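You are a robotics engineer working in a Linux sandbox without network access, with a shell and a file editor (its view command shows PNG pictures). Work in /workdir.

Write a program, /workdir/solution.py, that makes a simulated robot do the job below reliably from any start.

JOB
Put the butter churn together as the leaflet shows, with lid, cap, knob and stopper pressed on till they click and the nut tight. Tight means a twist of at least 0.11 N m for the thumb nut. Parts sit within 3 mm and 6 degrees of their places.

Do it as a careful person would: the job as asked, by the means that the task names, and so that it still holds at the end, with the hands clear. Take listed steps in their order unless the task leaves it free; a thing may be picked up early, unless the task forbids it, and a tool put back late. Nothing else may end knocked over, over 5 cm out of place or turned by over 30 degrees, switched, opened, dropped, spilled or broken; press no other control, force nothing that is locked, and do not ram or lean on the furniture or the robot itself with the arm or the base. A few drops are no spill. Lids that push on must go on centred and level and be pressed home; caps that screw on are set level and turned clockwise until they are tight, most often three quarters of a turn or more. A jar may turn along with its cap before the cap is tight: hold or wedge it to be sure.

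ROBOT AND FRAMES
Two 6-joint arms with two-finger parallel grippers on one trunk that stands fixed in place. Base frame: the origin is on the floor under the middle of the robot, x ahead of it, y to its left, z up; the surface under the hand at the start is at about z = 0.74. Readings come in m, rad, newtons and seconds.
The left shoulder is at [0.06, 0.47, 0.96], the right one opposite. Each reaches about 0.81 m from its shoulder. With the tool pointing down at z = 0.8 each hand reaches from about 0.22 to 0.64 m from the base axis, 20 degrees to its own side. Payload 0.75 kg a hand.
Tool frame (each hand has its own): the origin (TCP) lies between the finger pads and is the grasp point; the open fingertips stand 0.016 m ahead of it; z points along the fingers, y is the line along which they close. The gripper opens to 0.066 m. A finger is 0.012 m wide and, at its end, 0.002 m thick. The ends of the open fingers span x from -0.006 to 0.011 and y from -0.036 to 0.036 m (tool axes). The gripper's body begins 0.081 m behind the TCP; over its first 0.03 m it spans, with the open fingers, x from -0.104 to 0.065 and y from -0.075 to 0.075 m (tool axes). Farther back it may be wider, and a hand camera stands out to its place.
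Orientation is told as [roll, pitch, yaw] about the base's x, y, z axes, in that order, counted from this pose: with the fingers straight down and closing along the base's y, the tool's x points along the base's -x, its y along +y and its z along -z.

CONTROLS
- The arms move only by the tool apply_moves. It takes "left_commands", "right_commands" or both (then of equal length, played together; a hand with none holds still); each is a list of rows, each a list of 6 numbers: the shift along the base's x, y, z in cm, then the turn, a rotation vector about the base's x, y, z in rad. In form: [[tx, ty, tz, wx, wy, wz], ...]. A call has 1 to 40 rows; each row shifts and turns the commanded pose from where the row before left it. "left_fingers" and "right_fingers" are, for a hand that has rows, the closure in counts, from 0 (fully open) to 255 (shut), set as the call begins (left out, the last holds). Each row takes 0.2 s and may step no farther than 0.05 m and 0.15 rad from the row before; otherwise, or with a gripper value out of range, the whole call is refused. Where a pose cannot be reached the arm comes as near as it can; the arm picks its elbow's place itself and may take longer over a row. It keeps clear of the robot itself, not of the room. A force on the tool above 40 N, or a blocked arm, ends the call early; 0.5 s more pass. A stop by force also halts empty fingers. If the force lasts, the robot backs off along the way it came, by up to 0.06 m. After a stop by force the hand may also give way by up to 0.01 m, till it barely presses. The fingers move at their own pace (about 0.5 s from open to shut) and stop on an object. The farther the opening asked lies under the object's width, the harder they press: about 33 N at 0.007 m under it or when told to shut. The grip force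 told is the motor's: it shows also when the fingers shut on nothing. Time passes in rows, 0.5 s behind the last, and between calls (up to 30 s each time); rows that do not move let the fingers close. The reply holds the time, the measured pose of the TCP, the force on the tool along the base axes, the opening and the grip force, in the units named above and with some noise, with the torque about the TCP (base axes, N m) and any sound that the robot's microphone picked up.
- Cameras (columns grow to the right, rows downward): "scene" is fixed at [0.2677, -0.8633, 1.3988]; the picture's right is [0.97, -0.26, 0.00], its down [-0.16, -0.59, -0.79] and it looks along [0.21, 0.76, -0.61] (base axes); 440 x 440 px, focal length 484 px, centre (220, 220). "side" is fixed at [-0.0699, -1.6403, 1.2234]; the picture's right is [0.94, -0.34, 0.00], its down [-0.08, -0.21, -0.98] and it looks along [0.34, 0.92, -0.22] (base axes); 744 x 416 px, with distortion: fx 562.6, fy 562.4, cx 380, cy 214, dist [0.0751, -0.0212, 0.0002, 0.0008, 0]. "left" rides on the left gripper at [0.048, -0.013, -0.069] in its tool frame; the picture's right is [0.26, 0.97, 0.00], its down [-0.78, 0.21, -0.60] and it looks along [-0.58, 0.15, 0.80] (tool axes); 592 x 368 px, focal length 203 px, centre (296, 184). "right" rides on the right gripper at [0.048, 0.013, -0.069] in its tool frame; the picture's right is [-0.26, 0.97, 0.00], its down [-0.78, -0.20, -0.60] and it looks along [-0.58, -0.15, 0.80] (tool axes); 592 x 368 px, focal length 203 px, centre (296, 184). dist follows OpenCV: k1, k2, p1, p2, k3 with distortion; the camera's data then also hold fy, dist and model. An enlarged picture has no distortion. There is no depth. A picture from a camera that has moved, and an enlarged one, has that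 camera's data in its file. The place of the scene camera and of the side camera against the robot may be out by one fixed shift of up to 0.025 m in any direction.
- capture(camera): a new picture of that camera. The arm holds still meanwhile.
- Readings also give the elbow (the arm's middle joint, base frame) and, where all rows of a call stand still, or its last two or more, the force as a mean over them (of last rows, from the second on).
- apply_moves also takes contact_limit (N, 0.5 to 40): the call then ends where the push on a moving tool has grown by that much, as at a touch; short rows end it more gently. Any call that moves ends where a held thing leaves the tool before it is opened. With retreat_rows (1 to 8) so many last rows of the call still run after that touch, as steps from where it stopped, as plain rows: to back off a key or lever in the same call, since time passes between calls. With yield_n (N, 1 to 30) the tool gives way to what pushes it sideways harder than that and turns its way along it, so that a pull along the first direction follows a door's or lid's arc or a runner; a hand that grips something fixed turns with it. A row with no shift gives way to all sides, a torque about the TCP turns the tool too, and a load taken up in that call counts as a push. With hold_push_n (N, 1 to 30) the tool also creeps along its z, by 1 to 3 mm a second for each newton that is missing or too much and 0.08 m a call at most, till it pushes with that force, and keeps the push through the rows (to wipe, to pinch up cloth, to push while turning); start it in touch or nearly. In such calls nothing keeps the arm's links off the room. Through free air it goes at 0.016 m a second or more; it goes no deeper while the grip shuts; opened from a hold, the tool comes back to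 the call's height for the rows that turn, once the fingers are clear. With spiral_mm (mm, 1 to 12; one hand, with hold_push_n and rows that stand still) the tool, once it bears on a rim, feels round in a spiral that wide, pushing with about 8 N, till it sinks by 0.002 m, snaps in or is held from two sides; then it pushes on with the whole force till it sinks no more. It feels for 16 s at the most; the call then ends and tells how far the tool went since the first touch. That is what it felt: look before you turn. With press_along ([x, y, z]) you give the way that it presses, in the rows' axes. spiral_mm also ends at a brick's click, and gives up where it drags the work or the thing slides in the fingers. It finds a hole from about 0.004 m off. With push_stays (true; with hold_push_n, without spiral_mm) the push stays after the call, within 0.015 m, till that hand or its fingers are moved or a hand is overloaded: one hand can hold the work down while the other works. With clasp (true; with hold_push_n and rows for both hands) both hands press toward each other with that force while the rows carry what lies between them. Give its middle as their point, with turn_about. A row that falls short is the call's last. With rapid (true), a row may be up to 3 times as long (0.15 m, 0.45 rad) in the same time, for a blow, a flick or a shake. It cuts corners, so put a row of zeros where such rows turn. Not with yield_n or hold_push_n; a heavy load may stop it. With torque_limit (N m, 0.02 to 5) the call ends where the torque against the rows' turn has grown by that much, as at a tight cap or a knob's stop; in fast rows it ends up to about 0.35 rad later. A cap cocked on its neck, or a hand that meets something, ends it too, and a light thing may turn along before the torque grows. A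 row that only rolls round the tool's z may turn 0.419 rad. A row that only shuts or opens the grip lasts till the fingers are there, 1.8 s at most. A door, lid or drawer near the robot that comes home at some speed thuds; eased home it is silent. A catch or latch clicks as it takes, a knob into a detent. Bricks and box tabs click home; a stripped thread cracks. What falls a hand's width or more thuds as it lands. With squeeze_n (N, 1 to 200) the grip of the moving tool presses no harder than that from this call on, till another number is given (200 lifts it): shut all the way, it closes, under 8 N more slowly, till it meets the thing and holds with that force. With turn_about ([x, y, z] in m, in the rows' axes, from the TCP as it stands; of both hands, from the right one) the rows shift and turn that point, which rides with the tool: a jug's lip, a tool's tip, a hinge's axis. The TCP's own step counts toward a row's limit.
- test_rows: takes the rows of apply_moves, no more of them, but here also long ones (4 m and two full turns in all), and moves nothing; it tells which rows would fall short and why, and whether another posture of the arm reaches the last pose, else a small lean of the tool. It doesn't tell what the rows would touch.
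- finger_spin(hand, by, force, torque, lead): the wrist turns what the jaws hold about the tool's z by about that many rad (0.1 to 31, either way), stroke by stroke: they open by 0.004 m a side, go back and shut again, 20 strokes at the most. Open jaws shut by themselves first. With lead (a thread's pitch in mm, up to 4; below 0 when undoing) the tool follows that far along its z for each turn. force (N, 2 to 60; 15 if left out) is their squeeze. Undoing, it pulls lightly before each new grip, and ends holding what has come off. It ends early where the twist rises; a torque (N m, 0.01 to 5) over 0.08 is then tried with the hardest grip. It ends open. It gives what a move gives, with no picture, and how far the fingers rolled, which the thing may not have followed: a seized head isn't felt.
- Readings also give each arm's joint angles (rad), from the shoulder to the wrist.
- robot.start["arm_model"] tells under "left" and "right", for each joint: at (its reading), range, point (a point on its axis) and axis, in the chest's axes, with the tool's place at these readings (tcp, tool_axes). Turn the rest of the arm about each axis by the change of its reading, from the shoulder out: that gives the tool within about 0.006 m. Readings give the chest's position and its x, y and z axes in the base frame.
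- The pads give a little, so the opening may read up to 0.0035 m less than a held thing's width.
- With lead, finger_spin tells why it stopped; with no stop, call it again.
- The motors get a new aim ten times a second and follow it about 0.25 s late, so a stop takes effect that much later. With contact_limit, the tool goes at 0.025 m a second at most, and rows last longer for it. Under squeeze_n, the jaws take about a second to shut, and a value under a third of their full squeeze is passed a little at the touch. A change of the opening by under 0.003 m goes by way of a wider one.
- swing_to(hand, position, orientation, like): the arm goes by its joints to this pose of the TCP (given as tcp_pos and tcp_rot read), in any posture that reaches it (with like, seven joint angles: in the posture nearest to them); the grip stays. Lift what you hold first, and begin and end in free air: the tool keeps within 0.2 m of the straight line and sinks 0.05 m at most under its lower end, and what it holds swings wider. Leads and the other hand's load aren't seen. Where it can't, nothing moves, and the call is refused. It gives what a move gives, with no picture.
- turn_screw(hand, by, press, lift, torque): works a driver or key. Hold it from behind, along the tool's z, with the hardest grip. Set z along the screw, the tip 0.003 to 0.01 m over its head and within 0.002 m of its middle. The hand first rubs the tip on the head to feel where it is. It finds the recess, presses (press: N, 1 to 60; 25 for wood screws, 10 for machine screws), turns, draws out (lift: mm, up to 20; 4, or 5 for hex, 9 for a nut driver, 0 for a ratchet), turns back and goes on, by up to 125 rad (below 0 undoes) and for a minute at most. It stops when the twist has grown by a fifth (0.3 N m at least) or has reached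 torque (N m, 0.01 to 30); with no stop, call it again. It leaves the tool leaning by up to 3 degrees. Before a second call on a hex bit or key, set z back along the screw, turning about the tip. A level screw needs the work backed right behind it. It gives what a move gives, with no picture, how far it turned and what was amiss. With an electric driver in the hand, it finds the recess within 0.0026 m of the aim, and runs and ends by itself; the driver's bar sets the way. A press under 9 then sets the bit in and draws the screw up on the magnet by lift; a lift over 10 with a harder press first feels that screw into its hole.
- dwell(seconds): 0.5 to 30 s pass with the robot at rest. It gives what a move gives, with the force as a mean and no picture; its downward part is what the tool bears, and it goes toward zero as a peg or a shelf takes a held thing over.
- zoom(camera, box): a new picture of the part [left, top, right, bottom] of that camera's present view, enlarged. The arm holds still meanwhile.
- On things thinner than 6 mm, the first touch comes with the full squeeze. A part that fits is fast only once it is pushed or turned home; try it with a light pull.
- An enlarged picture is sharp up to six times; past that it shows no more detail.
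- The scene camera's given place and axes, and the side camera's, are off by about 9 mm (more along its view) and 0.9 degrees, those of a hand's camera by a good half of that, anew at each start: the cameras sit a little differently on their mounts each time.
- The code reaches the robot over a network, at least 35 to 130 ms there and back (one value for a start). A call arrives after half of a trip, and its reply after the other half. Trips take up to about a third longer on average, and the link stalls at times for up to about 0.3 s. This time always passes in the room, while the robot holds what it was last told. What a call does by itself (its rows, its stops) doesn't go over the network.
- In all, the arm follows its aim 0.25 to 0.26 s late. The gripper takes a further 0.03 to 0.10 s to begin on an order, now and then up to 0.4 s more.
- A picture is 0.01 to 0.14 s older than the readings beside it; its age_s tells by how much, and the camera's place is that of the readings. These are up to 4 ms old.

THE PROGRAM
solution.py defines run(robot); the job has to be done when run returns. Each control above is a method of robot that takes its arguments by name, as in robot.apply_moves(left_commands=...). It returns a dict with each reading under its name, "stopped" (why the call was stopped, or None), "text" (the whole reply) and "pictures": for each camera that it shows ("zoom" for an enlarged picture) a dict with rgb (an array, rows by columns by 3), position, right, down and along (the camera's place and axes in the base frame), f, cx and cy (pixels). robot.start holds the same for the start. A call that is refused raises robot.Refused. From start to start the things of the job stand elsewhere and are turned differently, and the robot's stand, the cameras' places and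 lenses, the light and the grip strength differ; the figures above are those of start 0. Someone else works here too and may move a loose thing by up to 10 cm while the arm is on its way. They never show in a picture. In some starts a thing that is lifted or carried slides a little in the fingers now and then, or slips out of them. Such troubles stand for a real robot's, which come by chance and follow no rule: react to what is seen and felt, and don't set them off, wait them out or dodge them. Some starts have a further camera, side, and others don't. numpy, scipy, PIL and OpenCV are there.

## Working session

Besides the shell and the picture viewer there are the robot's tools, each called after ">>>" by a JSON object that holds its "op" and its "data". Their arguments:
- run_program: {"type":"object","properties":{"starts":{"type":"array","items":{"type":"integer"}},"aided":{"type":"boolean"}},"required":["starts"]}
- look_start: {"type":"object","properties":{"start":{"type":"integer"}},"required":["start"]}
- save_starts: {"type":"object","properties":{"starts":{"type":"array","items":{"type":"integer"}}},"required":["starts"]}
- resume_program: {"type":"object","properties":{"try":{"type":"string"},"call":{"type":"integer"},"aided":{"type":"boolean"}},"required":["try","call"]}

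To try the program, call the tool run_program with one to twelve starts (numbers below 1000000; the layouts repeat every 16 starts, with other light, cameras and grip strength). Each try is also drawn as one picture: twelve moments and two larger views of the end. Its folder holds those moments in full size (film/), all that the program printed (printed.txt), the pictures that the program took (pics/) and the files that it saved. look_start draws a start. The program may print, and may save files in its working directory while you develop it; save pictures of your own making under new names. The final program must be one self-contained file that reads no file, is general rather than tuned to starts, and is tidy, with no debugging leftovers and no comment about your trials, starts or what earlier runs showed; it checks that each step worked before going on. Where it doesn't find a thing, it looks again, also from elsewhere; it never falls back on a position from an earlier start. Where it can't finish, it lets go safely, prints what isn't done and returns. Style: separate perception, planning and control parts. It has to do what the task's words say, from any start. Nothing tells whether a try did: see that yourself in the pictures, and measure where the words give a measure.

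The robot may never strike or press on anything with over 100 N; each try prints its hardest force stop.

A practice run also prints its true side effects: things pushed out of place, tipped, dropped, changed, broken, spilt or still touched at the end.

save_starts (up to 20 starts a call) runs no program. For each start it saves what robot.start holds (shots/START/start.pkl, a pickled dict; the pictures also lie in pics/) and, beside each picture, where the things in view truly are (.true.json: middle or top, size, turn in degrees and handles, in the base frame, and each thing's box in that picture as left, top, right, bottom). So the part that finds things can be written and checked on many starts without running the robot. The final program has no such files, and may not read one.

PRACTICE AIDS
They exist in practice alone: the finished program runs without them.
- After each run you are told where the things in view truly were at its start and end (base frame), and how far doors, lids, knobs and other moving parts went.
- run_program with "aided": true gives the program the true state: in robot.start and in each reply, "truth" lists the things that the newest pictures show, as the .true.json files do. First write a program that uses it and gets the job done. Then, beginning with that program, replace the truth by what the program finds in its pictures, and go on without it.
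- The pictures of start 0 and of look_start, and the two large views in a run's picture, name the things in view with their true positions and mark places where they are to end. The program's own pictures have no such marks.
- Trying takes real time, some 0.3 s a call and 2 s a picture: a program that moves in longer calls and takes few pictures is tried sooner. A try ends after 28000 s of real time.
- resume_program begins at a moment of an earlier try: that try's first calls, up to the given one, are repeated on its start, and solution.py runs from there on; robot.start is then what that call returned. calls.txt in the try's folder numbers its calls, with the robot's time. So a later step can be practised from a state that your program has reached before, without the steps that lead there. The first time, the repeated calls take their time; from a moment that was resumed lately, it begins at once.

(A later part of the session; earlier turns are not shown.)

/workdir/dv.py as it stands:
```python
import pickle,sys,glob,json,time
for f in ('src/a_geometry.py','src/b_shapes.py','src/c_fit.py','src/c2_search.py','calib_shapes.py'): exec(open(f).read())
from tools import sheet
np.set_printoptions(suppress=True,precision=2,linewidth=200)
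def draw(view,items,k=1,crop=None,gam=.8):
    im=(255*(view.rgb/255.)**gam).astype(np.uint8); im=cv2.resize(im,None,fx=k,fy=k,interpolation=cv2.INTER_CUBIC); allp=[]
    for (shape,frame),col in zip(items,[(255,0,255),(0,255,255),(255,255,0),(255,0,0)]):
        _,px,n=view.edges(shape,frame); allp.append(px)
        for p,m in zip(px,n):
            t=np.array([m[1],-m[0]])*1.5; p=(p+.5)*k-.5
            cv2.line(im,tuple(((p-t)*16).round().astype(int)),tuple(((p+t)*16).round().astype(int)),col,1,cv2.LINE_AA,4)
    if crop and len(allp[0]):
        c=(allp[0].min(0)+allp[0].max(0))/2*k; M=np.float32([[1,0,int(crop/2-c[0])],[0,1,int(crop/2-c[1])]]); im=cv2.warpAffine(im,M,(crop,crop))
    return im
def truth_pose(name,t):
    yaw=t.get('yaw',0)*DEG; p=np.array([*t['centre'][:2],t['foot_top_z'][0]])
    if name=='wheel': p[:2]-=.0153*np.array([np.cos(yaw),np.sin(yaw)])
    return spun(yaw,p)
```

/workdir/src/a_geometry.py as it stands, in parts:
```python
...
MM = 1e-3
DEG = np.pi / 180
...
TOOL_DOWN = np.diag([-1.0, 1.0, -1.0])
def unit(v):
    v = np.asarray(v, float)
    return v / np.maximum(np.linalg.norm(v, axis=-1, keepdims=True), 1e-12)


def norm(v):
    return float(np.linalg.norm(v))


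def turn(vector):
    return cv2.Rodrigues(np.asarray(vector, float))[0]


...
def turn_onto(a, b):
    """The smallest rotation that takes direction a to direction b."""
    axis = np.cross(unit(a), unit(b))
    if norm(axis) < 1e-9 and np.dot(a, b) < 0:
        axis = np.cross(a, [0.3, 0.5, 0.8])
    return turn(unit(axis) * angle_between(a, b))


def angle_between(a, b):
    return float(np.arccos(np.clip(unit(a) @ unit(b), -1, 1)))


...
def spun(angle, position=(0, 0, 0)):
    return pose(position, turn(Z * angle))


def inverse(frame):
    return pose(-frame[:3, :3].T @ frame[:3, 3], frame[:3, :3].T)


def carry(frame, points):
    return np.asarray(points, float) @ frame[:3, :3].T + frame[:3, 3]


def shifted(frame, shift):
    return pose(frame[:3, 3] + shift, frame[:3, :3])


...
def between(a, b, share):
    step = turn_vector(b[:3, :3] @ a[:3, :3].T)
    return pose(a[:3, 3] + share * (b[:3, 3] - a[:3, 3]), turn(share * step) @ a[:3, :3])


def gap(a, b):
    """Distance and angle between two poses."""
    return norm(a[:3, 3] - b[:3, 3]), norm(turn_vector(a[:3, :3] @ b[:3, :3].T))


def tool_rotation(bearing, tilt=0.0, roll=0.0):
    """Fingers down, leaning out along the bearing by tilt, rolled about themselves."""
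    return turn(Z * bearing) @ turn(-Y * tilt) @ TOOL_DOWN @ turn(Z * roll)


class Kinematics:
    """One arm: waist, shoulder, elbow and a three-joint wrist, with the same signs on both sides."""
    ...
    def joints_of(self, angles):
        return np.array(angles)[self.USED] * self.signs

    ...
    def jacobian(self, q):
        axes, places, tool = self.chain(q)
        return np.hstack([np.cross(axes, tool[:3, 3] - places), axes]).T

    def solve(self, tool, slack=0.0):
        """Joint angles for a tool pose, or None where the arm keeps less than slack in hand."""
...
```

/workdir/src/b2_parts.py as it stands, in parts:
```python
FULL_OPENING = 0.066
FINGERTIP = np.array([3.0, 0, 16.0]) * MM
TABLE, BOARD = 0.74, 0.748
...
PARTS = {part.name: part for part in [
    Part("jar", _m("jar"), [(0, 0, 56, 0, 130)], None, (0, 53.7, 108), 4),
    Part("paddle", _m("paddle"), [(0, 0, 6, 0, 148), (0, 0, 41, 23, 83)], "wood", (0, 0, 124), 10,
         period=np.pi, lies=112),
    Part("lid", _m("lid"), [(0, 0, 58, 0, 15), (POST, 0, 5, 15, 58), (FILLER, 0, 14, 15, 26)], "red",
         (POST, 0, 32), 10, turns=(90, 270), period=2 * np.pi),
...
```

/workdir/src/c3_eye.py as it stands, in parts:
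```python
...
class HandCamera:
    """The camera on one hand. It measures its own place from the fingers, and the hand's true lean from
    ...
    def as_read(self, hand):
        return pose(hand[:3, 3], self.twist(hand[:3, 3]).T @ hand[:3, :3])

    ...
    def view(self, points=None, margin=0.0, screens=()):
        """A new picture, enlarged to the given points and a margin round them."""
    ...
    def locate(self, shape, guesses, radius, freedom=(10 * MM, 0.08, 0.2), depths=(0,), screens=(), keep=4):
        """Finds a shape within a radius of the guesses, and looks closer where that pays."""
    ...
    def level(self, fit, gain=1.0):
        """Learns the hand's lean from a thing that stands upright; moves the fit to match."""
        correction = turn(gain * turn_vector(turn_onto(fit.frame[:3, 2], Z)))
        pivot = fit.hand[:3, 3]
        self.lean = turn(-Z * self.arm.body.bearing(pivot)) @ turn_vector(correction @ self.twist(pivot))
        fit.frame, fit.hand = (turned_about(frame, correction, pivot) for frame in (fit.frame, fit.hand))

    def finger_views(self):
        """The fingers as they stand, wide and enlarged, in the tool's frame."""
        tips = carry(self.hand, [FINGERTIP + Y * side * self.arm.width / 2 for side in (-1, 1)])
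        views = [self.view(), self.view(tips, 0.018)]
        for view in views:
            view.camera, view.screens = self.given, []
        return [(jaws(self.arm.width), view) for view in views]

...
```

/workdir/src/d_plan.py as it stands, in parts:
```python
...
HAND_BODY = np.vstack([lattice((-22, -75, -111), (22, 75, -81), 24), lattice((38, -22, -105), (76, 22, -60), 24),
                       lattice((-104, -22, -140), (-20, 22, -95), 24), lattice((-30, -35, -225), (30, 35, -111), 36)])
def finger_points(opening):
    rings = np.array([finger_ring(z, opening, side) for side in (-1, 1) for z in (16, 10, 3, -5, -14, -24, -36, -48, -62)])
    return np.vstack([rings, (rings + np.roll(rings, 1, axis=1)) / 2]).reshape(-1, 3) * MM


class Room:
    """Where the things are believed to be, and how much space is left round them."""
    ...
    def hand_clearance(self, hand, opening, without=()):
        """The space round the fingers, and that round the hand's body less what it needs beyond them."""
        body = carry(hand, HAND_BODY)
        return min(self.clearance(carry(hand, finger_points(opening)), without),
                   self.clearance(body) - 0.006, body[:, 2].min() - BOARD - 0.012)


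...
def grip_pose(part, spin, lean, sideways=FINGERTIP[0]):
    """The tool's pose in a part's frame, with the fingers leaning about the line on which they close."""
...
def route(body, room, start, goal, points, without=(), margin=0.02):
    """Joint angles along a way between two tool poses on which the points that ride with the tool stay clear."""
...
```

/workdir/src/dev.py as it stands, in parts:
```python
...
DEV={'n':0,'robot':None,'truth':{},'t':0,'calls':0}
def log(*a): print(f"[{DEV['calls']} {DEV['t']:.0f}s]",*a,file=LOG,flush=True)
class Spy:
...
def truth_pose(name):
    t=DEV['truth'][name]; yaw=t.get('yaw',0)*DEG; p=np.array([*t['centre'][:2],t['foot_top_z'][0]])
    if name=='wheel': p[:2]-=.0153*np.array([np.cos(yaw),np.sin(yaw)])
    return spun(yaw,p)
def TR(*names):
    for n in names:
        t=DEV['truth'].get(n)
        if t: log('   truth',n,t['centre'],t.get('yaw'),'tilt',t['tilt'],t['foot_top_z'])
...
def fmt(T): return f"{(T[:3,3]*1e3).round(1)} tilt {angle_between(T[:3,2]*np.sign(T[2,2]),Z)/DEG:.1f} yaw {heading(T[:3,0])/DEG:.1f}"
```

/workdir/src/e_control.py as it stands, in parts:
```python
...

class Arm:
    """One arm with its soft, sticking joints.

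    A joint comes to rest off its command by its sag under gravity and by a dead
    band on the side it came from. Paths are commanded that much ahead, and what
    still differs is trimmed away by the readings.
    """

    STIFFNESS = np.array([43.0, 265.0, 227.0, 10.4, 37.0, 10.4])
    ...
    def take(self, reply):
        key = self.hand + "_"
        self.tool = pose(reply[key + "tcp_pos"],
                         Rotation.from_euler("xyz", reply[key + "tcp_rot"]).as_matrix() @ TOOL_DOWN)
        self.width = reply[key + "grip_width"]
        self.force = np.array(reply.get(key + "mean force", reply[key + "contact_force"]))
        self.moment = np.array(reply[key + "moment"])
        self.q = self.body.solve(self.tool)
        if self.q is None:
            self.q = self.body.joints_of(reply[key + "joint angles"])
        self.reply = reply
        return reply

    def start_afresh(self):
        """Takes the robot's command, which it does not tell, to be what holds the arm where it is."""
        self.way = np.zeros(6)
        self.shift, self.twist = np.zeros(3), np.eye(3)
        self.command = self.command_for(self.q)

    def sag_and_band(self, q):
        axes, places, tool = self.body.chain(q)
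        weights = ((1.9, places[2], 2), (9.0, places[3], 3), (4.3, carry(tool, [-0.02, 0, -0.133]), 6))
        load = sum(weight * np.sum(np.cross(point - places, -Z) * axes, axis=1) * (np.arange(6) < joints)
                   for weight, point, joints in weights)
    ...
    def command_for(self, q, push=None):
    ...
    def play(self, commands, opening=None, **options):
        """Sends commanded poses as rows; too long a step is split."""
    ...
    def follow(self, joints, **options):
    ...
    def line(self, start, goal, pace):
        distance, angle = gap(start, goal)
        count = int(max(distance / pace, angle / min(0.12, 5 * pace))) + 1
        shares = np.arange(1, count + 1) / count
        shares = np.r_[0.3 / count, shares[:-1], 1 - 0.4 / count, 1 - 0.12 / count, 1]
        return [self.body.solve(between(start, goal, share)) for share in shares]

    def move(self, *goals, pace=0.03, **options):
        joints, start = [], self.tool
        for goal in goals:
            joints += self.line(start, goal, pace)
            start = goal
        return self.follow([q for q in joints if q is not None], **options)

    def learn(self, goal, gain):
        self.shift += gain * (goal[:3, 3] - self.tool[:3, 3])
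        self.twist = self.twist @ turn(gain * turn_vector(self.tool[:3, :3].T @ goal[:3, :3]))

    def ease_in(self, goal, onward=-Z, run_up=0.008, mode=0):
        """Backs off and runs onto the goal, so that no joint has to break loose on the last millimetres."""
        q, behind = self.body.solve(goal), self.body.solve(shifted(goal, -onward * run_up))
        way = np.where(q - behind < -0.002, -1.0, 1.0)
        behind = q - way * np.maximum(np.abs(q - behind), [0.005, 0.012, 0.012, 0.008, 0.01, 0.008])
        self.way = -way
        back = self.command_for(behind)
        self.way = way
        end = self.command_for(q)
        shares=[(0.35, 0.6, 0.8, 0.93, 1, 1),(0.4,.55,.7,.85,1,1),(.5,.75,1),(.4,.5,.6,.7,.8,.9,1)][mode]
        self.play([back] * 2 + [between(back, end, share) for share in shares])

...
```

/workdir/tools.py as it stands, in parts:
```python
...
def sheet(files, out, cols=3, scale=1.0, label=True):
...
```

```bash
cd /workdir && python3 - <<'E'
s=open('src/e_control.py').read()
a=s.index('    def ease_in'); 
s=s[:a]+'''    def ease_in(self, goal, onward=-Z, run_up=0.008):
        """Backs off and runs onto the goal, so that no joint has to break loose on the last millimetres."""
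        q, behind = self.joints_for(goal), self.joints_for(shifted(goal, -onward * run_up))
        way = np.where(q - behind < -0.002, -1.0, 1.0)
        behind = q - way * np.maximum(np.abs(q - behind), [0.004, 0.012, 0.01, 0.006, 0.008, 0.008])
        self.way = -way
        back = self.command_for(behind)
        self.way = way
        end = self.command_for(q)
        self.play([back] * 2 + [between(back, end, share) for share in (0.35, 0.6, 0.8, 0.93, 1, 1)])
        self.learn(goal, 0.55)

    def relax(self):
        """Commands the place where the arm is, which takes the load off what it leans on."""
        self.way = np.zeros(6)
        end = self.command_for(self.q)
        self.play([between(self.command, end, share) for share in (0.3, 0.6, 0.85, 1)])

    def press(self, force, rows=6, hold=2):
        """Bears down from where the arm is; each joint is commanded ahead by its share of the load."""
        q, push = self.q.copy(), np.r_[0, 0, -force, 0, 0, 0]
        rates = np.linalg.solve(self.body.jacobian(q), np.r_[-Z, 0, 0, 0])
        self.way = np.where(np.abs(rates) > 0.3, np.sign(rates), 0)
        end = self.command_for(q, push)
        return self.play([between(self.command, end, k / rows) for k in range(1, rows + 1)] + [end] * hold)

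    def grip(self, opening, rows=4, **options):
        return self.play([self.command] * rows, opening, **options)
'''
s=s.replace('''        self.tool = pose(reply[key + "tcp_pos"],
                         Rotation.from_euler("xyz", reply[key + "tcp_rot"]).as_matrix() @ TOOL_DOWN)
''','''        self.q = self.body.joints_of(reply[key + "joint angles"])
        self.notice(pose(reply[key + "tcp_pos"],
                         Rotation.from_euler("xyz", reply[key + "tcp_rot"]).as_matrix() @ TOOL_DOWN))
''').replace('''        self.q = self.body.solve(self.tool)
        if self.q is None:
            self.q = self.body.joints_of(reply[key + "joint angles"])
        self.reply = reply
        return reply
''','''        self.reply = reply
        return reply

    def notice(self, tool):
        q = self.body.solve(tool)
        self.tool, self.q = tool, self.q if q is None else q

    def joints_for(self, tool):
        q = self.body.solve(tool)
        if q is None:
            raise Setback(f"the {self.hand} arm cannot reach that far")
        return q
''').replace('''class Arm:''','''class Setback(Exception):
    """A step has not worked."""


class Arm:''').replace('''        distance, angle = gap(start, goal)
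        count = int(max(distance / pace, angle / min(0.12, 5 * pace))) + 1''','''        distance, angle = gap(start, goal)
        count = int(max(distance / pace, angle / min(0.12, 8 * pace))) + 1''').replace("return [self.body.solve(between(start, goal, share)) for share in shares]","return [self.joints_for(between(start, goal, share)) for share in shares]").replace("self.follow([q for q in joints if q is not None], **options)","self.follow(joints, **options)")
open('src/e_control.py','w').write(s)
E
cat > src/f_hand.py <<'E'


class Hand:
    """An arm with its camera and what it holds: looking, picking up, lining up and setting down."""

    def __init__(self, robot, name, room):
        self.name, self.room = name, room
        self.arm = Arm(robot, name)
        self.body = self.arm.body
        self.camera = HandCamera(robot, self.arm)
        self.side = np.sign(self.body.shoulder[1])
        self.part, self.held = None, None

    @property
    def pose(self):
        return self.camera.hand

    @property
    def load(self):
        """The pose of the held part."""
        return self.pose @ self.held

    def can_reach(self, hand, slack=0.008):
        return self.body.solve(self.camera.as_read(hand), slack) is not None

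    def move(self, *hands, pace=0.008, **options):
        return self.arm.move(*map(self.camera.as_read, hands), pace=pace, **options)

    def ease_in(self, hand, onward=-Z):
        self.arm.ease_in(self.camera.as_read(hand), onward)

    def travel(self, hand, without=(), opening=None):
        goal = self.camera.as_read(hand)
        self.arm.joints_for(goal)
        points = [HAND_BODY, finger_points(max(self.arm.width, opening or 0))[::2]]
        if self.part:
            points.append(carry(self.held, self.part.hull))
        joints = route(self.body, self.room, self.arm.tool, goal, np.vstack(points), without)
        if joints is None:
            raise Setback("there is no clear way")
        before = joints[-2] if len(joints) > 1 else self.arm.q
        ending = [before + share * (joints[-1] - before) for share in (0.6, 0.88, 1)]
        self.arm.follow([(2 * self.arm.q + joints[0]) / 3] + joints[:-1] + ending, opening=opening)
        self.arm.learn(goal, 0.25)

    def park(self):
        self.travel(pose((0.3, 0.47 * self.side, 1.02), tool_rotation(0)))

    def calibrate(self):
        sights = []
        for opening in (0.016, 0.04, FULL_OPENING):
            self.arm.grip(opening)
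            sights = self.camera.finger_views() + sights
        return self.camera.calibrate(sights)

    # ---- picking up ----

    def opening_for(self, part):
        return min(FULL_OPENING, max(part.width + 0.022, 0.036))

    def grips(self, part, frame):
        """The ways to take a part, as (cost, grip), cheapest first."""
        found = []
        spins = np.arange(0, 360, 15) * DEG if part.turns is None else part.turns
        for spin, lean in itertools.product(spins, np.arange(-80, 81, 10) * DEG):
            grip = grip_pose(part, spin, lean, 0.0 if part.name == "nut" and lean == 0 else FINGERTIP[0])
            hand = frame @ grip
            slant = angle_between(hand[:3, 2], -Z)
            q = self.body.solve(self.camera.as_read(hand), 0.012)
            if slant > 1.0 or q is None or not self.can_reach(shifted(hand, Z * 0.03)):
                continue
            cost = 2 * abs(lean) + 0.5 * (lean != 0) + 0.5 * slant + 0.12 * abs(q[5]) + 0.3 * abs(q[3])
            found.append((cost + 3 * abs(hand[2, 1]), grip))
        return sorted(found, key=lambda option: option[0])

    def best_grip(self, part, frame):
        best = (np.inf, None)
        for cost, grip in self.grips(part, frame):
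            if cost > best[0]:
                break
            hand = frame @ grip
            way_in = [hand @ pose(-Z * back) for back in (0, 0.025, self.standoff(part, frame, grip))]
            space = min(self.room.hand_clearance(h, self.opening_for(part), [part.name]) for h in way_in)
            cost += 60 * max(0.0, 0.016 - space)
            if space > 0.003 and cost < best[0] and self.can_reach(way_in[-1]):
                best = (cost, grip)
        return best

    def standoff(self, part, frame, grip, gap_left=0.028):
        """How far back along the fingers the tips are clear of the part."""
        return FINGERTIP[2] - carry(inverse(grip), part.hull)[:, 2].min() + gap_left

    def sight(self, part, radius, loose=False):
        """Measures a part that lies where the room has it, give or take the radius."""
        frame = self.room.places[part.name]
        guesses = [frame]
        if loose and part.period:
            guesses = [frame @ spun(a) for a in np.arange(-3, 4) * 2.5 * DEG]
        depths = np.array([-12, -6, 0, 6, 12] if loose else [-3, 0, 3]) * MM
        fit = self.camera.locate(part.shape, guesses, radius, depths=depths)
        log('sight', part.name, f'{fit.score:.2f} {fit.colour:.2f}', fmt(fit.frame), f'v{DEV["n"]}')  #dev
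        if fit.merit < 0.25:
            raise Setback(f"the {part.name} is not where it was")
        if angle_between(fit.frame[:3, 2], Z) < 7 * DEG:
            self.camera.level(fit, 1.0 if part.size > 0.05 else 0.5)
        self.room.places[part.name] = fit.frame
        return fit.frame

    def pick(self, part):
        frame, opening = self.room.places[part.name], self.opening_for(part)
        _, grip = self.best_grip(part, frame)
        self.travel(frame @ grip @ pose(-Z * self.standoff(part, frame, grip)), opening=FULL_OPENING)
        frame = self.sight(part, 0.03, loose=True)
        _, grip = self.best_grip(part, frame)
        if grip is None:
            raise Setback(f"the {self.name} hand cannot take the {part.name}")
        near = pose(-Z * self.standoff(part, frame, grip, 0.008))
        self.travel(frame @ grip @ near, opening=opening)
        frame = self.sight(part, 0.008)
        self.move(frame @ grip @ near, frame @ grip @ pose(-Z * 0.004))
        for _ in range(5):
            frame = self.sight(part, 0.005)
            miss = carry(inverse(frame @ grip) @ self.pose, FINGERTIP) - FINGERTIP
            log('  miss', miss * 1e3, round(gap(frame @ grip, self.pose)[1] / DEG, 1))  #dev
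            if np.all(np.abs(miss) < np.array([1.0, 1.5, 1.3]) * MM):
                break
            self.ease_in(frame @ grip, self.pose[:3, 2])
        self.part, self.held = part, inverse(self.pose) @ frame
        del self.room.places[part.name]
        self.arm.grip(part.width + 0.008, 2)
        self.arm.grip(0.0, 5)
        log('  gripped', self.arm.width, self.arm.reply[self.name + '_grip_force'], fmt(self.held))  #dev
        self.move(shifted(self.pose, Z * 0.025), pace=0.005)
        self.check_load(0.008)

    def check_load(self, radius=0.005):
        """Measures how the part sits in the fingers."""
        part = self.part
        fit = self.camera.locate(part.shape, [self.load], radius, (5 * MM, 0.1, 0.1), np.array([-3, 0, 3]) * MM)
        self.held = inverse(fit.hand) @ fit.frame
        log('  load', f'{fit.score:.2f} {fit.colour:.2f}', fmt(self.held), self.arm.width, f'v{DEV["n"]}')  #dev

    # ---- setting down ----

    def hand_for(self, frame, free_spin=None):
        """The hand's pose that puts the held part in a frame; a round part keeps its present turn."""
        if self.part.period == 0 if free_spin is None else free_spin:
            frame = pose(frame[:3, 3], turn_onto(self.load[:3, 2], frame[:3, 2]) @ self.load[:3, :3])
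        return frame @ inverse(self.held)

    def placing(self, frames, lift=0.03, without=()):
        """Of the frames the part may be put in, the one that suits the arm best."""
        best = (np.inf, None)
        for frame in frames:
            hand = frame @ inverse(self.held)
            q = self.body.solve(self.camera.as_read(hand), 0.012)
            if q is None or not self.can_reach(shifted(hand, Z * lift)):
                continue
            space = self.room.hand_clearance(hand, self.part.width + 0.012, without)
            cost = 0.3 * abs(q[5]) + abs(q[3]) + abs(q[4] - 1.4) * 0.5 + 200 * max(0.0, 0.008 - space)
            if space > 0 and cost < best[0]:
                best = (cost, frame)
        if best[1] is None:
            raise Setback(f"the {self.name} hand cannot set the {self.part.name} down")
        return best[1]

    def lower(self, depth, pace=0.003):
        """Goes straight down; gives the distance by which the hand was held up."""
        goal = shifted(self.pose, -Z * depth)
        self.move(goal, pace=pace)
        log('  lower', round(depth * 1e3, 1), (self.pose[:3, 3] - goal[:3, 3]) * 1e3, self.arm.force)  #dev
        return self.pose[2, 3] - goal[2, 3]

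    def let_go(self, rise=0.02):
        part, frame = self.part, self.load
        self.arm.relax()
        self.arm.grip(part.width + 0.010)
        self.part = None
        self.room.places[part.name] = frame
        back = self.standoff(part, frame, inverse(self.held), rise)
        self.move(self.pose @ pose(-Z * back))

    def set_down(self, spot):
        frame = self.placing([spun(a, (*spot, TABLE)) for a in np.arange(0, 360, 15) * DEG])
        self.travel(shifted(frame, Z * 0.025) @ inverse(self.held))
        self.check_load()
        self.move(self.hand_for(shifted(frame, Z * 0.015)))
        for depth in (0.02, 0.008, 0.008):
            if self.lower(depth) > 0.0035:
                break
        self.let_go()
E
cat > job1.py <<'E'


def run(robot):
    robot=Spy(robot); DEV['keep']=True
    room=Room(); H={h:Hand(robot,h,room) for h in ('left','right')}
    for n in PARTS: room.places[n]=truth_pose(n)
    for h in H.values(): h.park()
    for h in H.values(): h.calibrate()
    def choose(n): return min(H.values(),key=lambda h:h.best_grip(PARTS[n],room.places[n])[0])
    h=choose('jar'); h.pick(PARTS['jar']); TR('jar'); h.set_down((.29,0)); h.sight(PARTS['jar'],.015); TR('jar'); h.park()
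    for n in ('gear','cap','wheel','nut','knob','stopper','lid','paddle'):
        h=choose(n); o=H['left' if h.name=='right' else 'right']; log('=====',n,h.name)
        h.pick(PARTS[n]); TR(n)
        # show it to the other camera
        P=np.array([.34,0,1.0 if n!='paddle' else 1.06]) 
        T=pose(P+[0,h.side*.04,0],tool_rotation(-h.side*1.2,.5)); h.travel(T); h.check_load()
        c=carry(h.load,h.part.middle)
        for tilt,dz in ((.95,0),(1.45,-.05)):
            R=tool_rotation(h.side*1.35,tilt); al=R@o.camera.mount[:3,2]; d=.12 if h.part.size<.05 else .17
            cam=c-unit(al+R[:,0]*.25)*d; Tn=pose(cam-R@o.camera.mount[:3,3],R)
            if not o.can_reach(Tn): log('no reach'); continue
            o.arm.move(Tn); room.places[n]=h.load
            DEV['n']+=1; v=o.camera.view(carry(h.load,h.part.hull),.012); cv2.imwrite(f"side_{n}_{tilt}.png",v.rgb[...,::-1])
            pickle.dump((v.rgb,v.f,v.centre,v.camera,h.load,h.pose,h.arm.width),open(f"side_{n}_{tilt}.pkl",'wb')); del room.places[n]
        o.arm.move(pose((0.3, 0.47 * o.side, 1.02), tool_rotation(0)))
        if n=='paddle': break
        h.set_down(truth_pose0[n][:2,3] if False else START[n]); TR(n); h.park()
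_run=run
def run(robot):
    global START
    START={t['name'].split()[-1]:t['centre'][:2] for t in robot.start['truth']}
    _run(robot)
E
cat > build.sh <<'E'
#!/bin/bash
cat src/a_geometry.py src/b_shapes.py calib_shapes.py src/b2_parts.py src/c_fit.py src/c2_search.py src/c3_eye.py src/d_plan.py src/e_control.py src/f_hand.py src/dev.py "$@" > solution.py
python3 -c "import solution"
E
chmod +x build.sh && ./build.sh job1.py
```

```text
(no output)
```

>>> {"op": "run_program", "data": {"starts": [0], "aided": true}}

```text
start 0: the program crashed; ended at 121 s after 75 calls; force stops 1, the hardest at 40 N; side effects: none; picture: runs/016_start0/film.png
truly, at the start (base frame, m): churn jar middle [0.438, -0.024, 0.805], turned 177.0 degrees; churn paddle middle [0.423, 0.212, 0.822], turned 142.0 degrees; small gear middle [0.576, -0.279, 0.753], turned -115.0 degrees; crank wheel middle [0.628, -0.395, 0.771], turned 19.0 degrees; churn lid middle [0.442, 0.406, 0.777], turned -101.0 degrees; shaft cap middle [0.461, -0.371, 0.754], turned 146.0 degrees; thumb nut middle [0.622, -0.189, 0.754], turned 154.0 degrees; crank knob middle [0.658, -0.096, 0.756], turned -125.0 degrees; filler stopper middle [0.559, -0.525, 0.751], turned -61.0 degrees; parts board middle [0.535, 0.319, 0.753], turned -84.0 degrees; parts board middle [0.572, -0.337, 0.744], turned -90.0 degrees
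truly, at the end (base frame, m): churn jar middle [0.237, 0.017, 0.805], turned -172.0 degrees; churn paddle middle [0.423, 0.212, 0.822], turned 142.0 degrees; small gear middle [0.576, -0.278, 0.753], turned -105.0 degrees; crank wheel middle [0.628, -0.395, 0.771], turned 19.0 degrees; churn lid middle [0.442, 0.406, 0.777], turned -101.0 degrees; shaft cap middle [0.512, -0.419, 0.754], turned 144.0 degrees; thumb nut middle [0.622, -0.189, 0.754], turned 154.0 degrees; crank knob middle [0.658, -0.096, 0.756], turned -125.0 degrees; filler stopper middle [0.559, -0.525, 0.751], turned -61.0 degrees; parts board middle [0.572, -0.337, 0.744], turned -90.0 degrees; parts board middle [0.535, 0.319, 0.753], turned -84.0 degrees; separator base middle [0.33, -0.264, 0.444], turned -90.0 degrees
Traceback (most recent call last):
  File "solution.py", line 1362, in run
    _run(robot)
    ~~~~^^^^^^^
  File "solution.py", line 1343, in run
    h.pick(PARTS[n]); TR(n)
    ~~~~~~^^^^^^^^^^
  File "solution.py", line 1212, in pick
    frame = self.sight(part, 0.03, loose=True)
  File "solution.py", line 1202, in sight
    raise Setback(f"the {part.name} is not where it was")
<run_path>.Setback: the cap is not where it was
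```

```bash
cd /workdir && cat runs/016_start0/log.txt
```

```text
[1 5s]   > apply_moves {"left joints allow a turn about the tool's z of": [2.967, -2.967]}
[2 9s]   > apply_moves {"right joints allow a turn about the tool's z of": [2.967, -2.967]}
[3 11s]   > apply_moves {"left joints allow a turn about the tool's z of": [2.967, -2.967]}
[4 11s]   > capture {'taken': ''}
[5 11s]   > zoom {'4.11 times; it has an f, cx and cy of its own': ''}
[6 12s]   > apply_moves {"left joints allow a turn about the tool's z of": [2.967, -2.967]}
[7 12s]   > capture {'taken': ''}
[8 12s]   > zoom {'3.54 times; it has an f, cx and cy of its own': ''}
[9 14s]   > apply_moves {"left joints allow a turn about the tool's z of": [2.967, -2.967]}
[10 14s]   > capture {'taken': ''}
[11 14s]   > zoom {'2.63 times; it has an f, cx and cy of its own': ''}
[11 14s] calib left 0.83 [ 4.79 -3.01 -4.  ] [-0.26  0.25 -0.42]
[12 16s]   > apply_moves {"right joints allow a turn about the tool's z of": [2.967, -2.967]}
[13 16s]   > capture {'taken': ''}
[14 16s]   > zoom {'4.08 times; it has an f, cx and cy of its own': ''}
[15 18s]   > apply_moves {"right joints allow a turn about the tool's z of": [2.967, -2.967]}
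[16 18s]   > capture {'taken': ''}
[17 18s]   > zoom {'3.47 times; it has an f, cx and cy of its own': ''}
[18 20s]   > apply_moves {"right joints allow a turn about the tool's z of": [2.967, -2.967]}
[19 20s]   > capture {'taken': ''}
[20 20s]   > zoom {'2.63 times; it has an f, cx and cy of its own': ''}
[20 20s] calib right 0.86 [5.1  0.98 0.98] [-0.02 -0.08 -0.17]
[21 26s]   > apply_moves {"right joints allow a turn about the tool's z of": [3.316, -2.618]}
[22 26s]   > zoom {'1.43 times; it has an f, cx and cy of its own': ''}
[22 26s] sight jar 0.78 0.74 [430.6 -16.6 738.5] tilt 3.2 yaw 172.3 v1
[23 28s]   > apply_moves {"right joints allow a turn about the tool's z of": [3.142, -2.793]}
[24 28s]   > zoom {'1.46 times; it has an f, cx and cy of its own': ''}
[24 28s] sight jar 0.75 0.76 [438.6 -22.3 741.6] tilt 0.2 yaw 170.9 v2
[25 31s]   > apply_moves {"right joints allow a turn about the tool's z of": [3.142, -2.793]}
[26 31s]   > zoom {'1.31 times; it has an f, cx and cy of its own': ''}
[26 31s] sight jar 0.70 0.77 [437.9 -22.7 741.7] tilt 0.3 yaw 169.1 v3
[26 31s]   miss [ 0.24 -1.31 -0.41] 1.9
[27 32s]   > apply_moves {"right joints allow a turn about the tool's z of": [3.142, -2.793]}
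[28 34s]   > apply_moves {"right joints allow a turn about the tool's z of": [3.142, -2.793]}
[28 34s]   gripped 0.0042 33.0 [  3.2 -52.4 124.4] tilt 0.6 yaw 76.8
[29 36s]   > apply_moves {"right joints allow a turn about the tool's z of": [3.142, -2.793]}
[30 36s]   > zoom {'1.28 times; it has an f, cx and cy of its own': ''}
[30 36s]   load 0.65 0.76 [  0.6 -51.  123.2] tilt 1.6 yaw 71.8 0.0042 v4
[30 36s]    truth jar [0.437, -0.023, 0.825] 179.0 tilt 2 [0.758, 0.892]
[31 38s]   > apply_moves {'stopped': 'stopped in row 4 (right hand): the force on the tool passed its limit at 40 N (the readings are from after the stop); the commanded pose is now the measured one', "right joints allow a turn about the tool's z of": [3.142, -2.793], 'stops so far': '1, the hardest at 40 N', 'stopped in row 4 (right hand)': 'the force on the tool passed its limit at 40 N (the readings are from after the stop); the commanded pose is now the measured one'}
[32 38s]   > zoom {'1.30 times; it has an f, cx and cy of its own': ''}
[32 38s]   load 0.69 0.79 [ -2.  -51.3 122.6] tilt 2.1 yaw 79.1 0.0042 v5
[33 43s]   > apply_moves {"right joints allow a turn about the tool's z of": [2.967, -3.142], 'stops so far': '1, the hardest at 40 N'}
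[34 45s]   > apply_moves {"right joints allow a turn about the tool's z of": [0.0, -3.142], 'stops so far': '1, the hardest at 40 N'}
[34 45s]   lower 20.0 [-17.    5.1  16.5] [ 6.8 12.  22.7]
[35 46s]   > apply_moves {"right joints allow a turn about the tool's z of": [2.793, -3.142], 'stops so far': '1, the hardest at 40 N'}
[36 48s]   > apply_moves {"right joints allow a turn about the tool's z of": [2.793, -3.142], 'stops so far': '1, the hardest at 40 N'}
[37 50s]   > apply_moves {"right joints allow a turn about the tool's z of": [2.793, -3.142], 'stops so far': '1, the hardest at 40 N'}
[38 50s]   > zoom {'1.71 times; it has an f, cx and cy of its own': ''}
[38 50s] sight jar 0.59 0.25 [235.5  17.1 742.9] tilt 0.5 yaw 173.5 v6
[38 50s]    truth jar [0.237, 0.017, 0.805] -172.0 tilt 0 [0.74, 0.87]
[39 57s]   > apply_moves {"right joints allow a turn about the tool's z of": [2.967, -2.967], 'stops so far': '1, the hardest at 40 N'}
[39 57s] ===== gear right
[40 63s]   > apply_moves {"right joints allow a turn about the tool's z of": [2.793, -3.142], 'stops so far': '1, the hardest at 40 N'}
[41 63s]   > zoom {'2.54 times; it has an f, cx and cy of its own': ''}
[42 63s]   > zoom {'5.98 times; it has an f, cx and cy of its own': ''}
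[42 63s] sight gear 0.75 1.00 [ 577.1 -279.6  747.2] tilt 0.2 yaw -114.6 v7
[43 65s]   > apply_moves {"right joints allow a turn about the tool's z of": [2.793, -3.142], 'stops so far': '1, the hardest at 40 N'}
[44 65s]   > zoom {'4.55 times; it has an f, cx and cy of its own': ''}
[45 65s]   > zoom {'5.92 times; it has an f, cx and cy of its own': ''}
[45 65s] sight gear 0.75 1.00 [ 576.9 -279.6  747.7] tilt 0.1 yaw -114.7 v8
[46 68s]   > apply_moves {"right joints allow a turn about the tool's z of": [2.793, -3.142], 'stops so far': '1, the hardest at 40 N'}
[47 68s]   > zoom {'4.81 times; it has an f, cx and cy of its own': ''}
[47 68s] sight gear 0.73 1.00 [ 577.  -279.6  748.1] tilt 0.2 yaw -114.8 v9
[47 68s]   miss [13.05  1.41 -1.82] 0.9
[48 70s]   > apply_moves {"right joints allow a turn about the tool's z of": [2.793, -3.142], 'stops so far': '1, the hardest at 40 N'}
[49 70s]   > zoom {'4.66 times; it has an f, cx and cy of its own': ''}
[49 70s] sight gear 0.73 1.00 [ 577.1 -279.7  748.2] tilt 0.2 yaw -114.7 v10
[49 70s]   miss [11.47  0.23  1.56] 0.6
[50 72s]   > apply_moves {"right joints allow a turn about the tool's z of": [2.793, -3.142], 'stops so far': '1, the hardest at 40 N'}
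[51 72s]   > zoom {'4.43 times; it has an f, cx and cy of its own': ''}
[51 72s] sight gear 0.74 1.00 [ 576.7 -279.8  748.1] tilt 0.2 yaw -114.6 v11
[51 72s]   miss [5.27 0.69 1.01] 0.3
[52 74s]   > apply_moves {"right joints allow a turn about the tool's z of": [2.793, -3.142], 'stops so far': '1, the hardest at 40 N'}
[53 74s]   > zoom {'4.32 times; it has an f, cx and cy of its own': ''}
[53 74s] sight gear 0.73 1.00 [ 577.  -279.8  748.1] tilt 0.0 yaw -114.6 v12
[53 74s]   miss [ 1.5   0.12 -0.67] 0.3
[54 77s]   > apply_moves {"right joints allow a turn about the tool's z of": [2.793, -3.142], 'stops so far': '1, the hardest at 40 N'}
[55 77s]   > zoom {'4.32 times; it has an f, cx and cy of its own': ''}
[55 77s] sight gear 0.76 1.00 [ 576.9 -279.7  748. ] tilt 0.1 yaw -114.6 v13
[55 77s]   miss [ 0.76  0.49 -0.68] 0.5
[56 78s]   > apply_moves {"right joints allow a turn about the tool's z of": [2.793, -3.142], 'stops so far': '1, the hardest at 40 N'}
[57 80s]   > apply_moves {"right joints allow a turn about the tool's z of": [2.793, -3.142], 'stops so far': '1, the hardest at 40 N'}
[57 80s]   gripped 0.025 32.8 [ 2.3 -0.5 19.2] tilt 0.2 yaw -59.6
[58 82s]   > apply_moves {"right joints allow a turn about the tool's z of": [2.793, -3.142], 'stops so far': '1, the hardest at 40 N'}
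[59 82s]   > zoom {'3.68 times; it has an f, cx and cy of its own': ''}
[60 82s]   > zoom {'4.85 times; it has an f, cx and cy of its own': ''}
[60 82s]   load 0.75 1.00 [ 0.8 -0.2 17.6] tilt 0.5 yaw -59.9 0.025 v14
[60 82s]    truth gear [0.575, -0.277, 0.778] -115.0 tilt 0 [0.773, 0.783]
[61 88s]   > apply_moves {"right joints allow a turn about the tool's z of": [3.316, -2.618], 'stops so far': '1, the hardest at 40 N'}
[62 88s]   > zoom {'4.28 times; it has an f, cx and cy of its own': ''}
[62 88s]   load 0.77 1.00 [ 0.8 -0.3 17.8] tilt 0.7 yaw -59.9 0.025 v15
[63 92s]   > apply_moves {"left joints allow a turn about the tool's z of": [1.92, -4.189], 'stops so far': '1, the hardest at 40 N'}
[64 92s]   > zoom {'4.23 times; it has an f, cx and cy of its own': ''}
[64 92s] no reach
[65 96s]   > apply_moves {"left joints allow a turn about the tool's z of": [2.967, -2.967], 'stops so far': '1, the hardest at 40 N'}
[66 102s]   > apply_moves {"right joints allow a turn about the tool's z of": [2.967, -2.967], 'stops so far': '1, the hardest at 40 N'}
[67 102s]   > zoom {'4.32 times; it has an f, cx and cy of its own': ''}
[67 102s]   load 0.73 1.00 [ 0.8 -0.2 17.6] tilt 0.7 yaw -59.9 0.025 v17
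[68 104s]   > apply_moves {"right joints allow a turn about the tool's z of": [2.967, -2.967], 'stops so far': '1, the hardest at 40 N'}
[69 106s]   > apply_moves {"right joints allow a turn about the tool's z of": [2.967, -2.967], 'stops so far': '1, the hardest at 40 N'}
[69 106s]   lower 20.0 [ 2.5  0.8 12.7] [-1.6  0.  14.9]
[70 108s]   > apply_moves {"right joints allow a turn about the tool's z of": [2.967, -2.967], 'stops so far': '1, the hardest at 40 N'}
[71 109s]   > apply_moves {"right joints allow a turn about the tool's z of": [2.967, -2.967], 'stops so far': '1, the hardest at 40 N'}
[72 111s]   > apply_moves {"right joints allow a turn about the tool's z of": [2.967, -2.967], 'stops so far': '1, the hardest at 40 N'}
[72 111s]    truth gear [0.576, -0.278, 0.753] -105.0 tilt 0 [0.748, 0.757]
[73 116s]   > apply_moves {"right joints allow a turn about the tool's z of": [2.967, -2.967], 'stops so far': '1, the hardest at 40 N'}
[73 116s] ===== cap right
[74 121s]   > apply_moves {"right joints allow a turn about the tool's z of": [2.967, -2.967], 'stops so far': '1, the hardest at 40 N'}
[75 121s]   > zoom {'2.49 times; it has an f, cx and cy of its own': ''}
[75 121s] sight cap 0.09 0.33 [ 469.5 -375.3  744.3] tilt 4.5 yaw 147.0 v18
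```

```bash
cd /workdir && sed -n 29,36p runs/016_start0/calls.txt | cut -c1-900; ls runs/016_start0 | head -60 | tr '\n' ' '
```

```text
29 36.4 s apply_moves
30 36.4 s zoom
31 37.9 s apply_moves
32 37.9 s zoom
33 42.6 s apply_moves
34 45.1 s apply_moves
35 46.5 s apply_moves
36 48.0 s apply_moves
calls.txt film film.png log.txt pics printed.txt side_gear_0.95.pkl side_gear_0.95.png solution.py v001.jpg v001.pkl v002.jpg v002.pkl v003.jpg v003.pkl v004.jpg v004.pkl v005.jpg v005.pkl v006.jpg v006.pkl v007.jpg v007.pkl v008.jpg v008.pkl v009.jpg v009.pkl v010.jpg v010.pkl v011.jpg v011.pkl v012.jpg v012.pkl v013.jpg v013.pkl v014.jpg v014.pkl v015.jpg v015.pkl v017.jpg v017.pkl v018.jpg v018.pkl 
```

View /workdir/runs/016_start0/film.png

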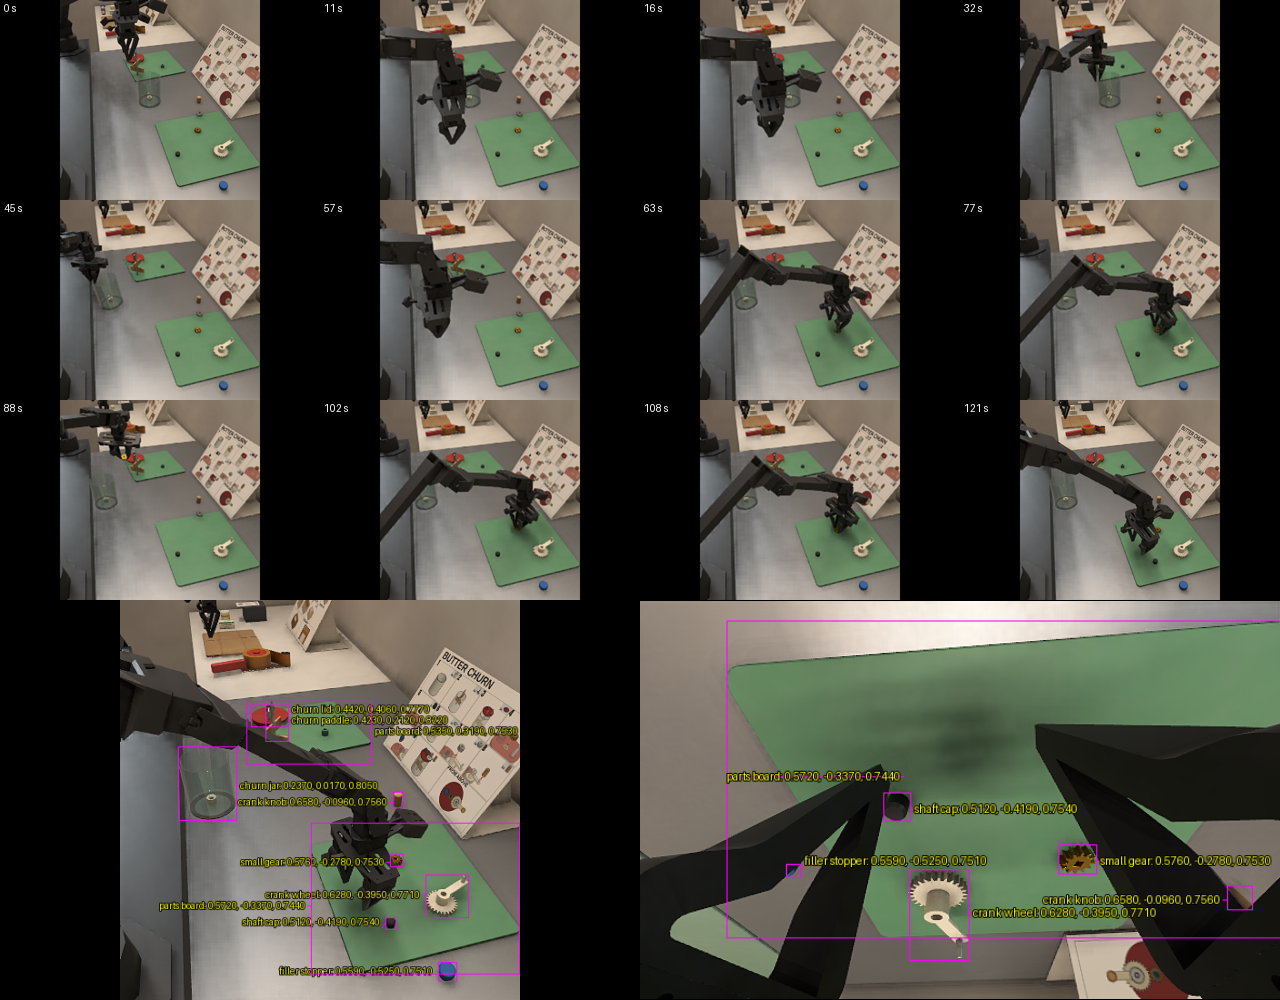

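```bash
cd /workdir && cat > tmp/t1.py <<'E'
exec(open('dv.py').read())
R=[]
for s in (0,5,9):
    first,data,bod=pickle.load(open(f'runs/012_start{s}/sag.pkl','rb'))
    for h,way,C,T,q,F in data:
        K=Kinematics.__new__(Kinematics); K.__dict__=bod[h]
        sl=K.upper+K.fore-norm(T[:3,3]-T[:3,2]*K.hand-K.shoulder); R.append((sl,norm(F)))
R=np.array(R)
for a,b in ((0,.02),(.02,.03),(.03,.045),(.045,.07),(.07,.12),(.12,1)):
    m=(R[:,0]>=a)&(R[:,0]<b); print(a,b,m.sum(),R[m,1].mean().round(1) if m.any() else 0,R[m,1].max().round(1) if m.any() else 0)
E
python3 tmp/t1.py; python3 -c "
from tools import sheet
import glob
sheet(sorted(glob.glob('runs/016_start0/v0*.jpg'))[:6]+['runs/016_start0/v014.jpg','runs/016_start0/side_gear_0.95.png'],'tmp/a.png',3,1)"
```

```text
0 0.02 6 18.6 29.0
0.02 0.03 0 0 0
0.03 0.045 0 0 0
0.045 0.07 0 0 0
0.07 0.12 42 10.4 20.8
0.12 1 144 9.2 16.3
```

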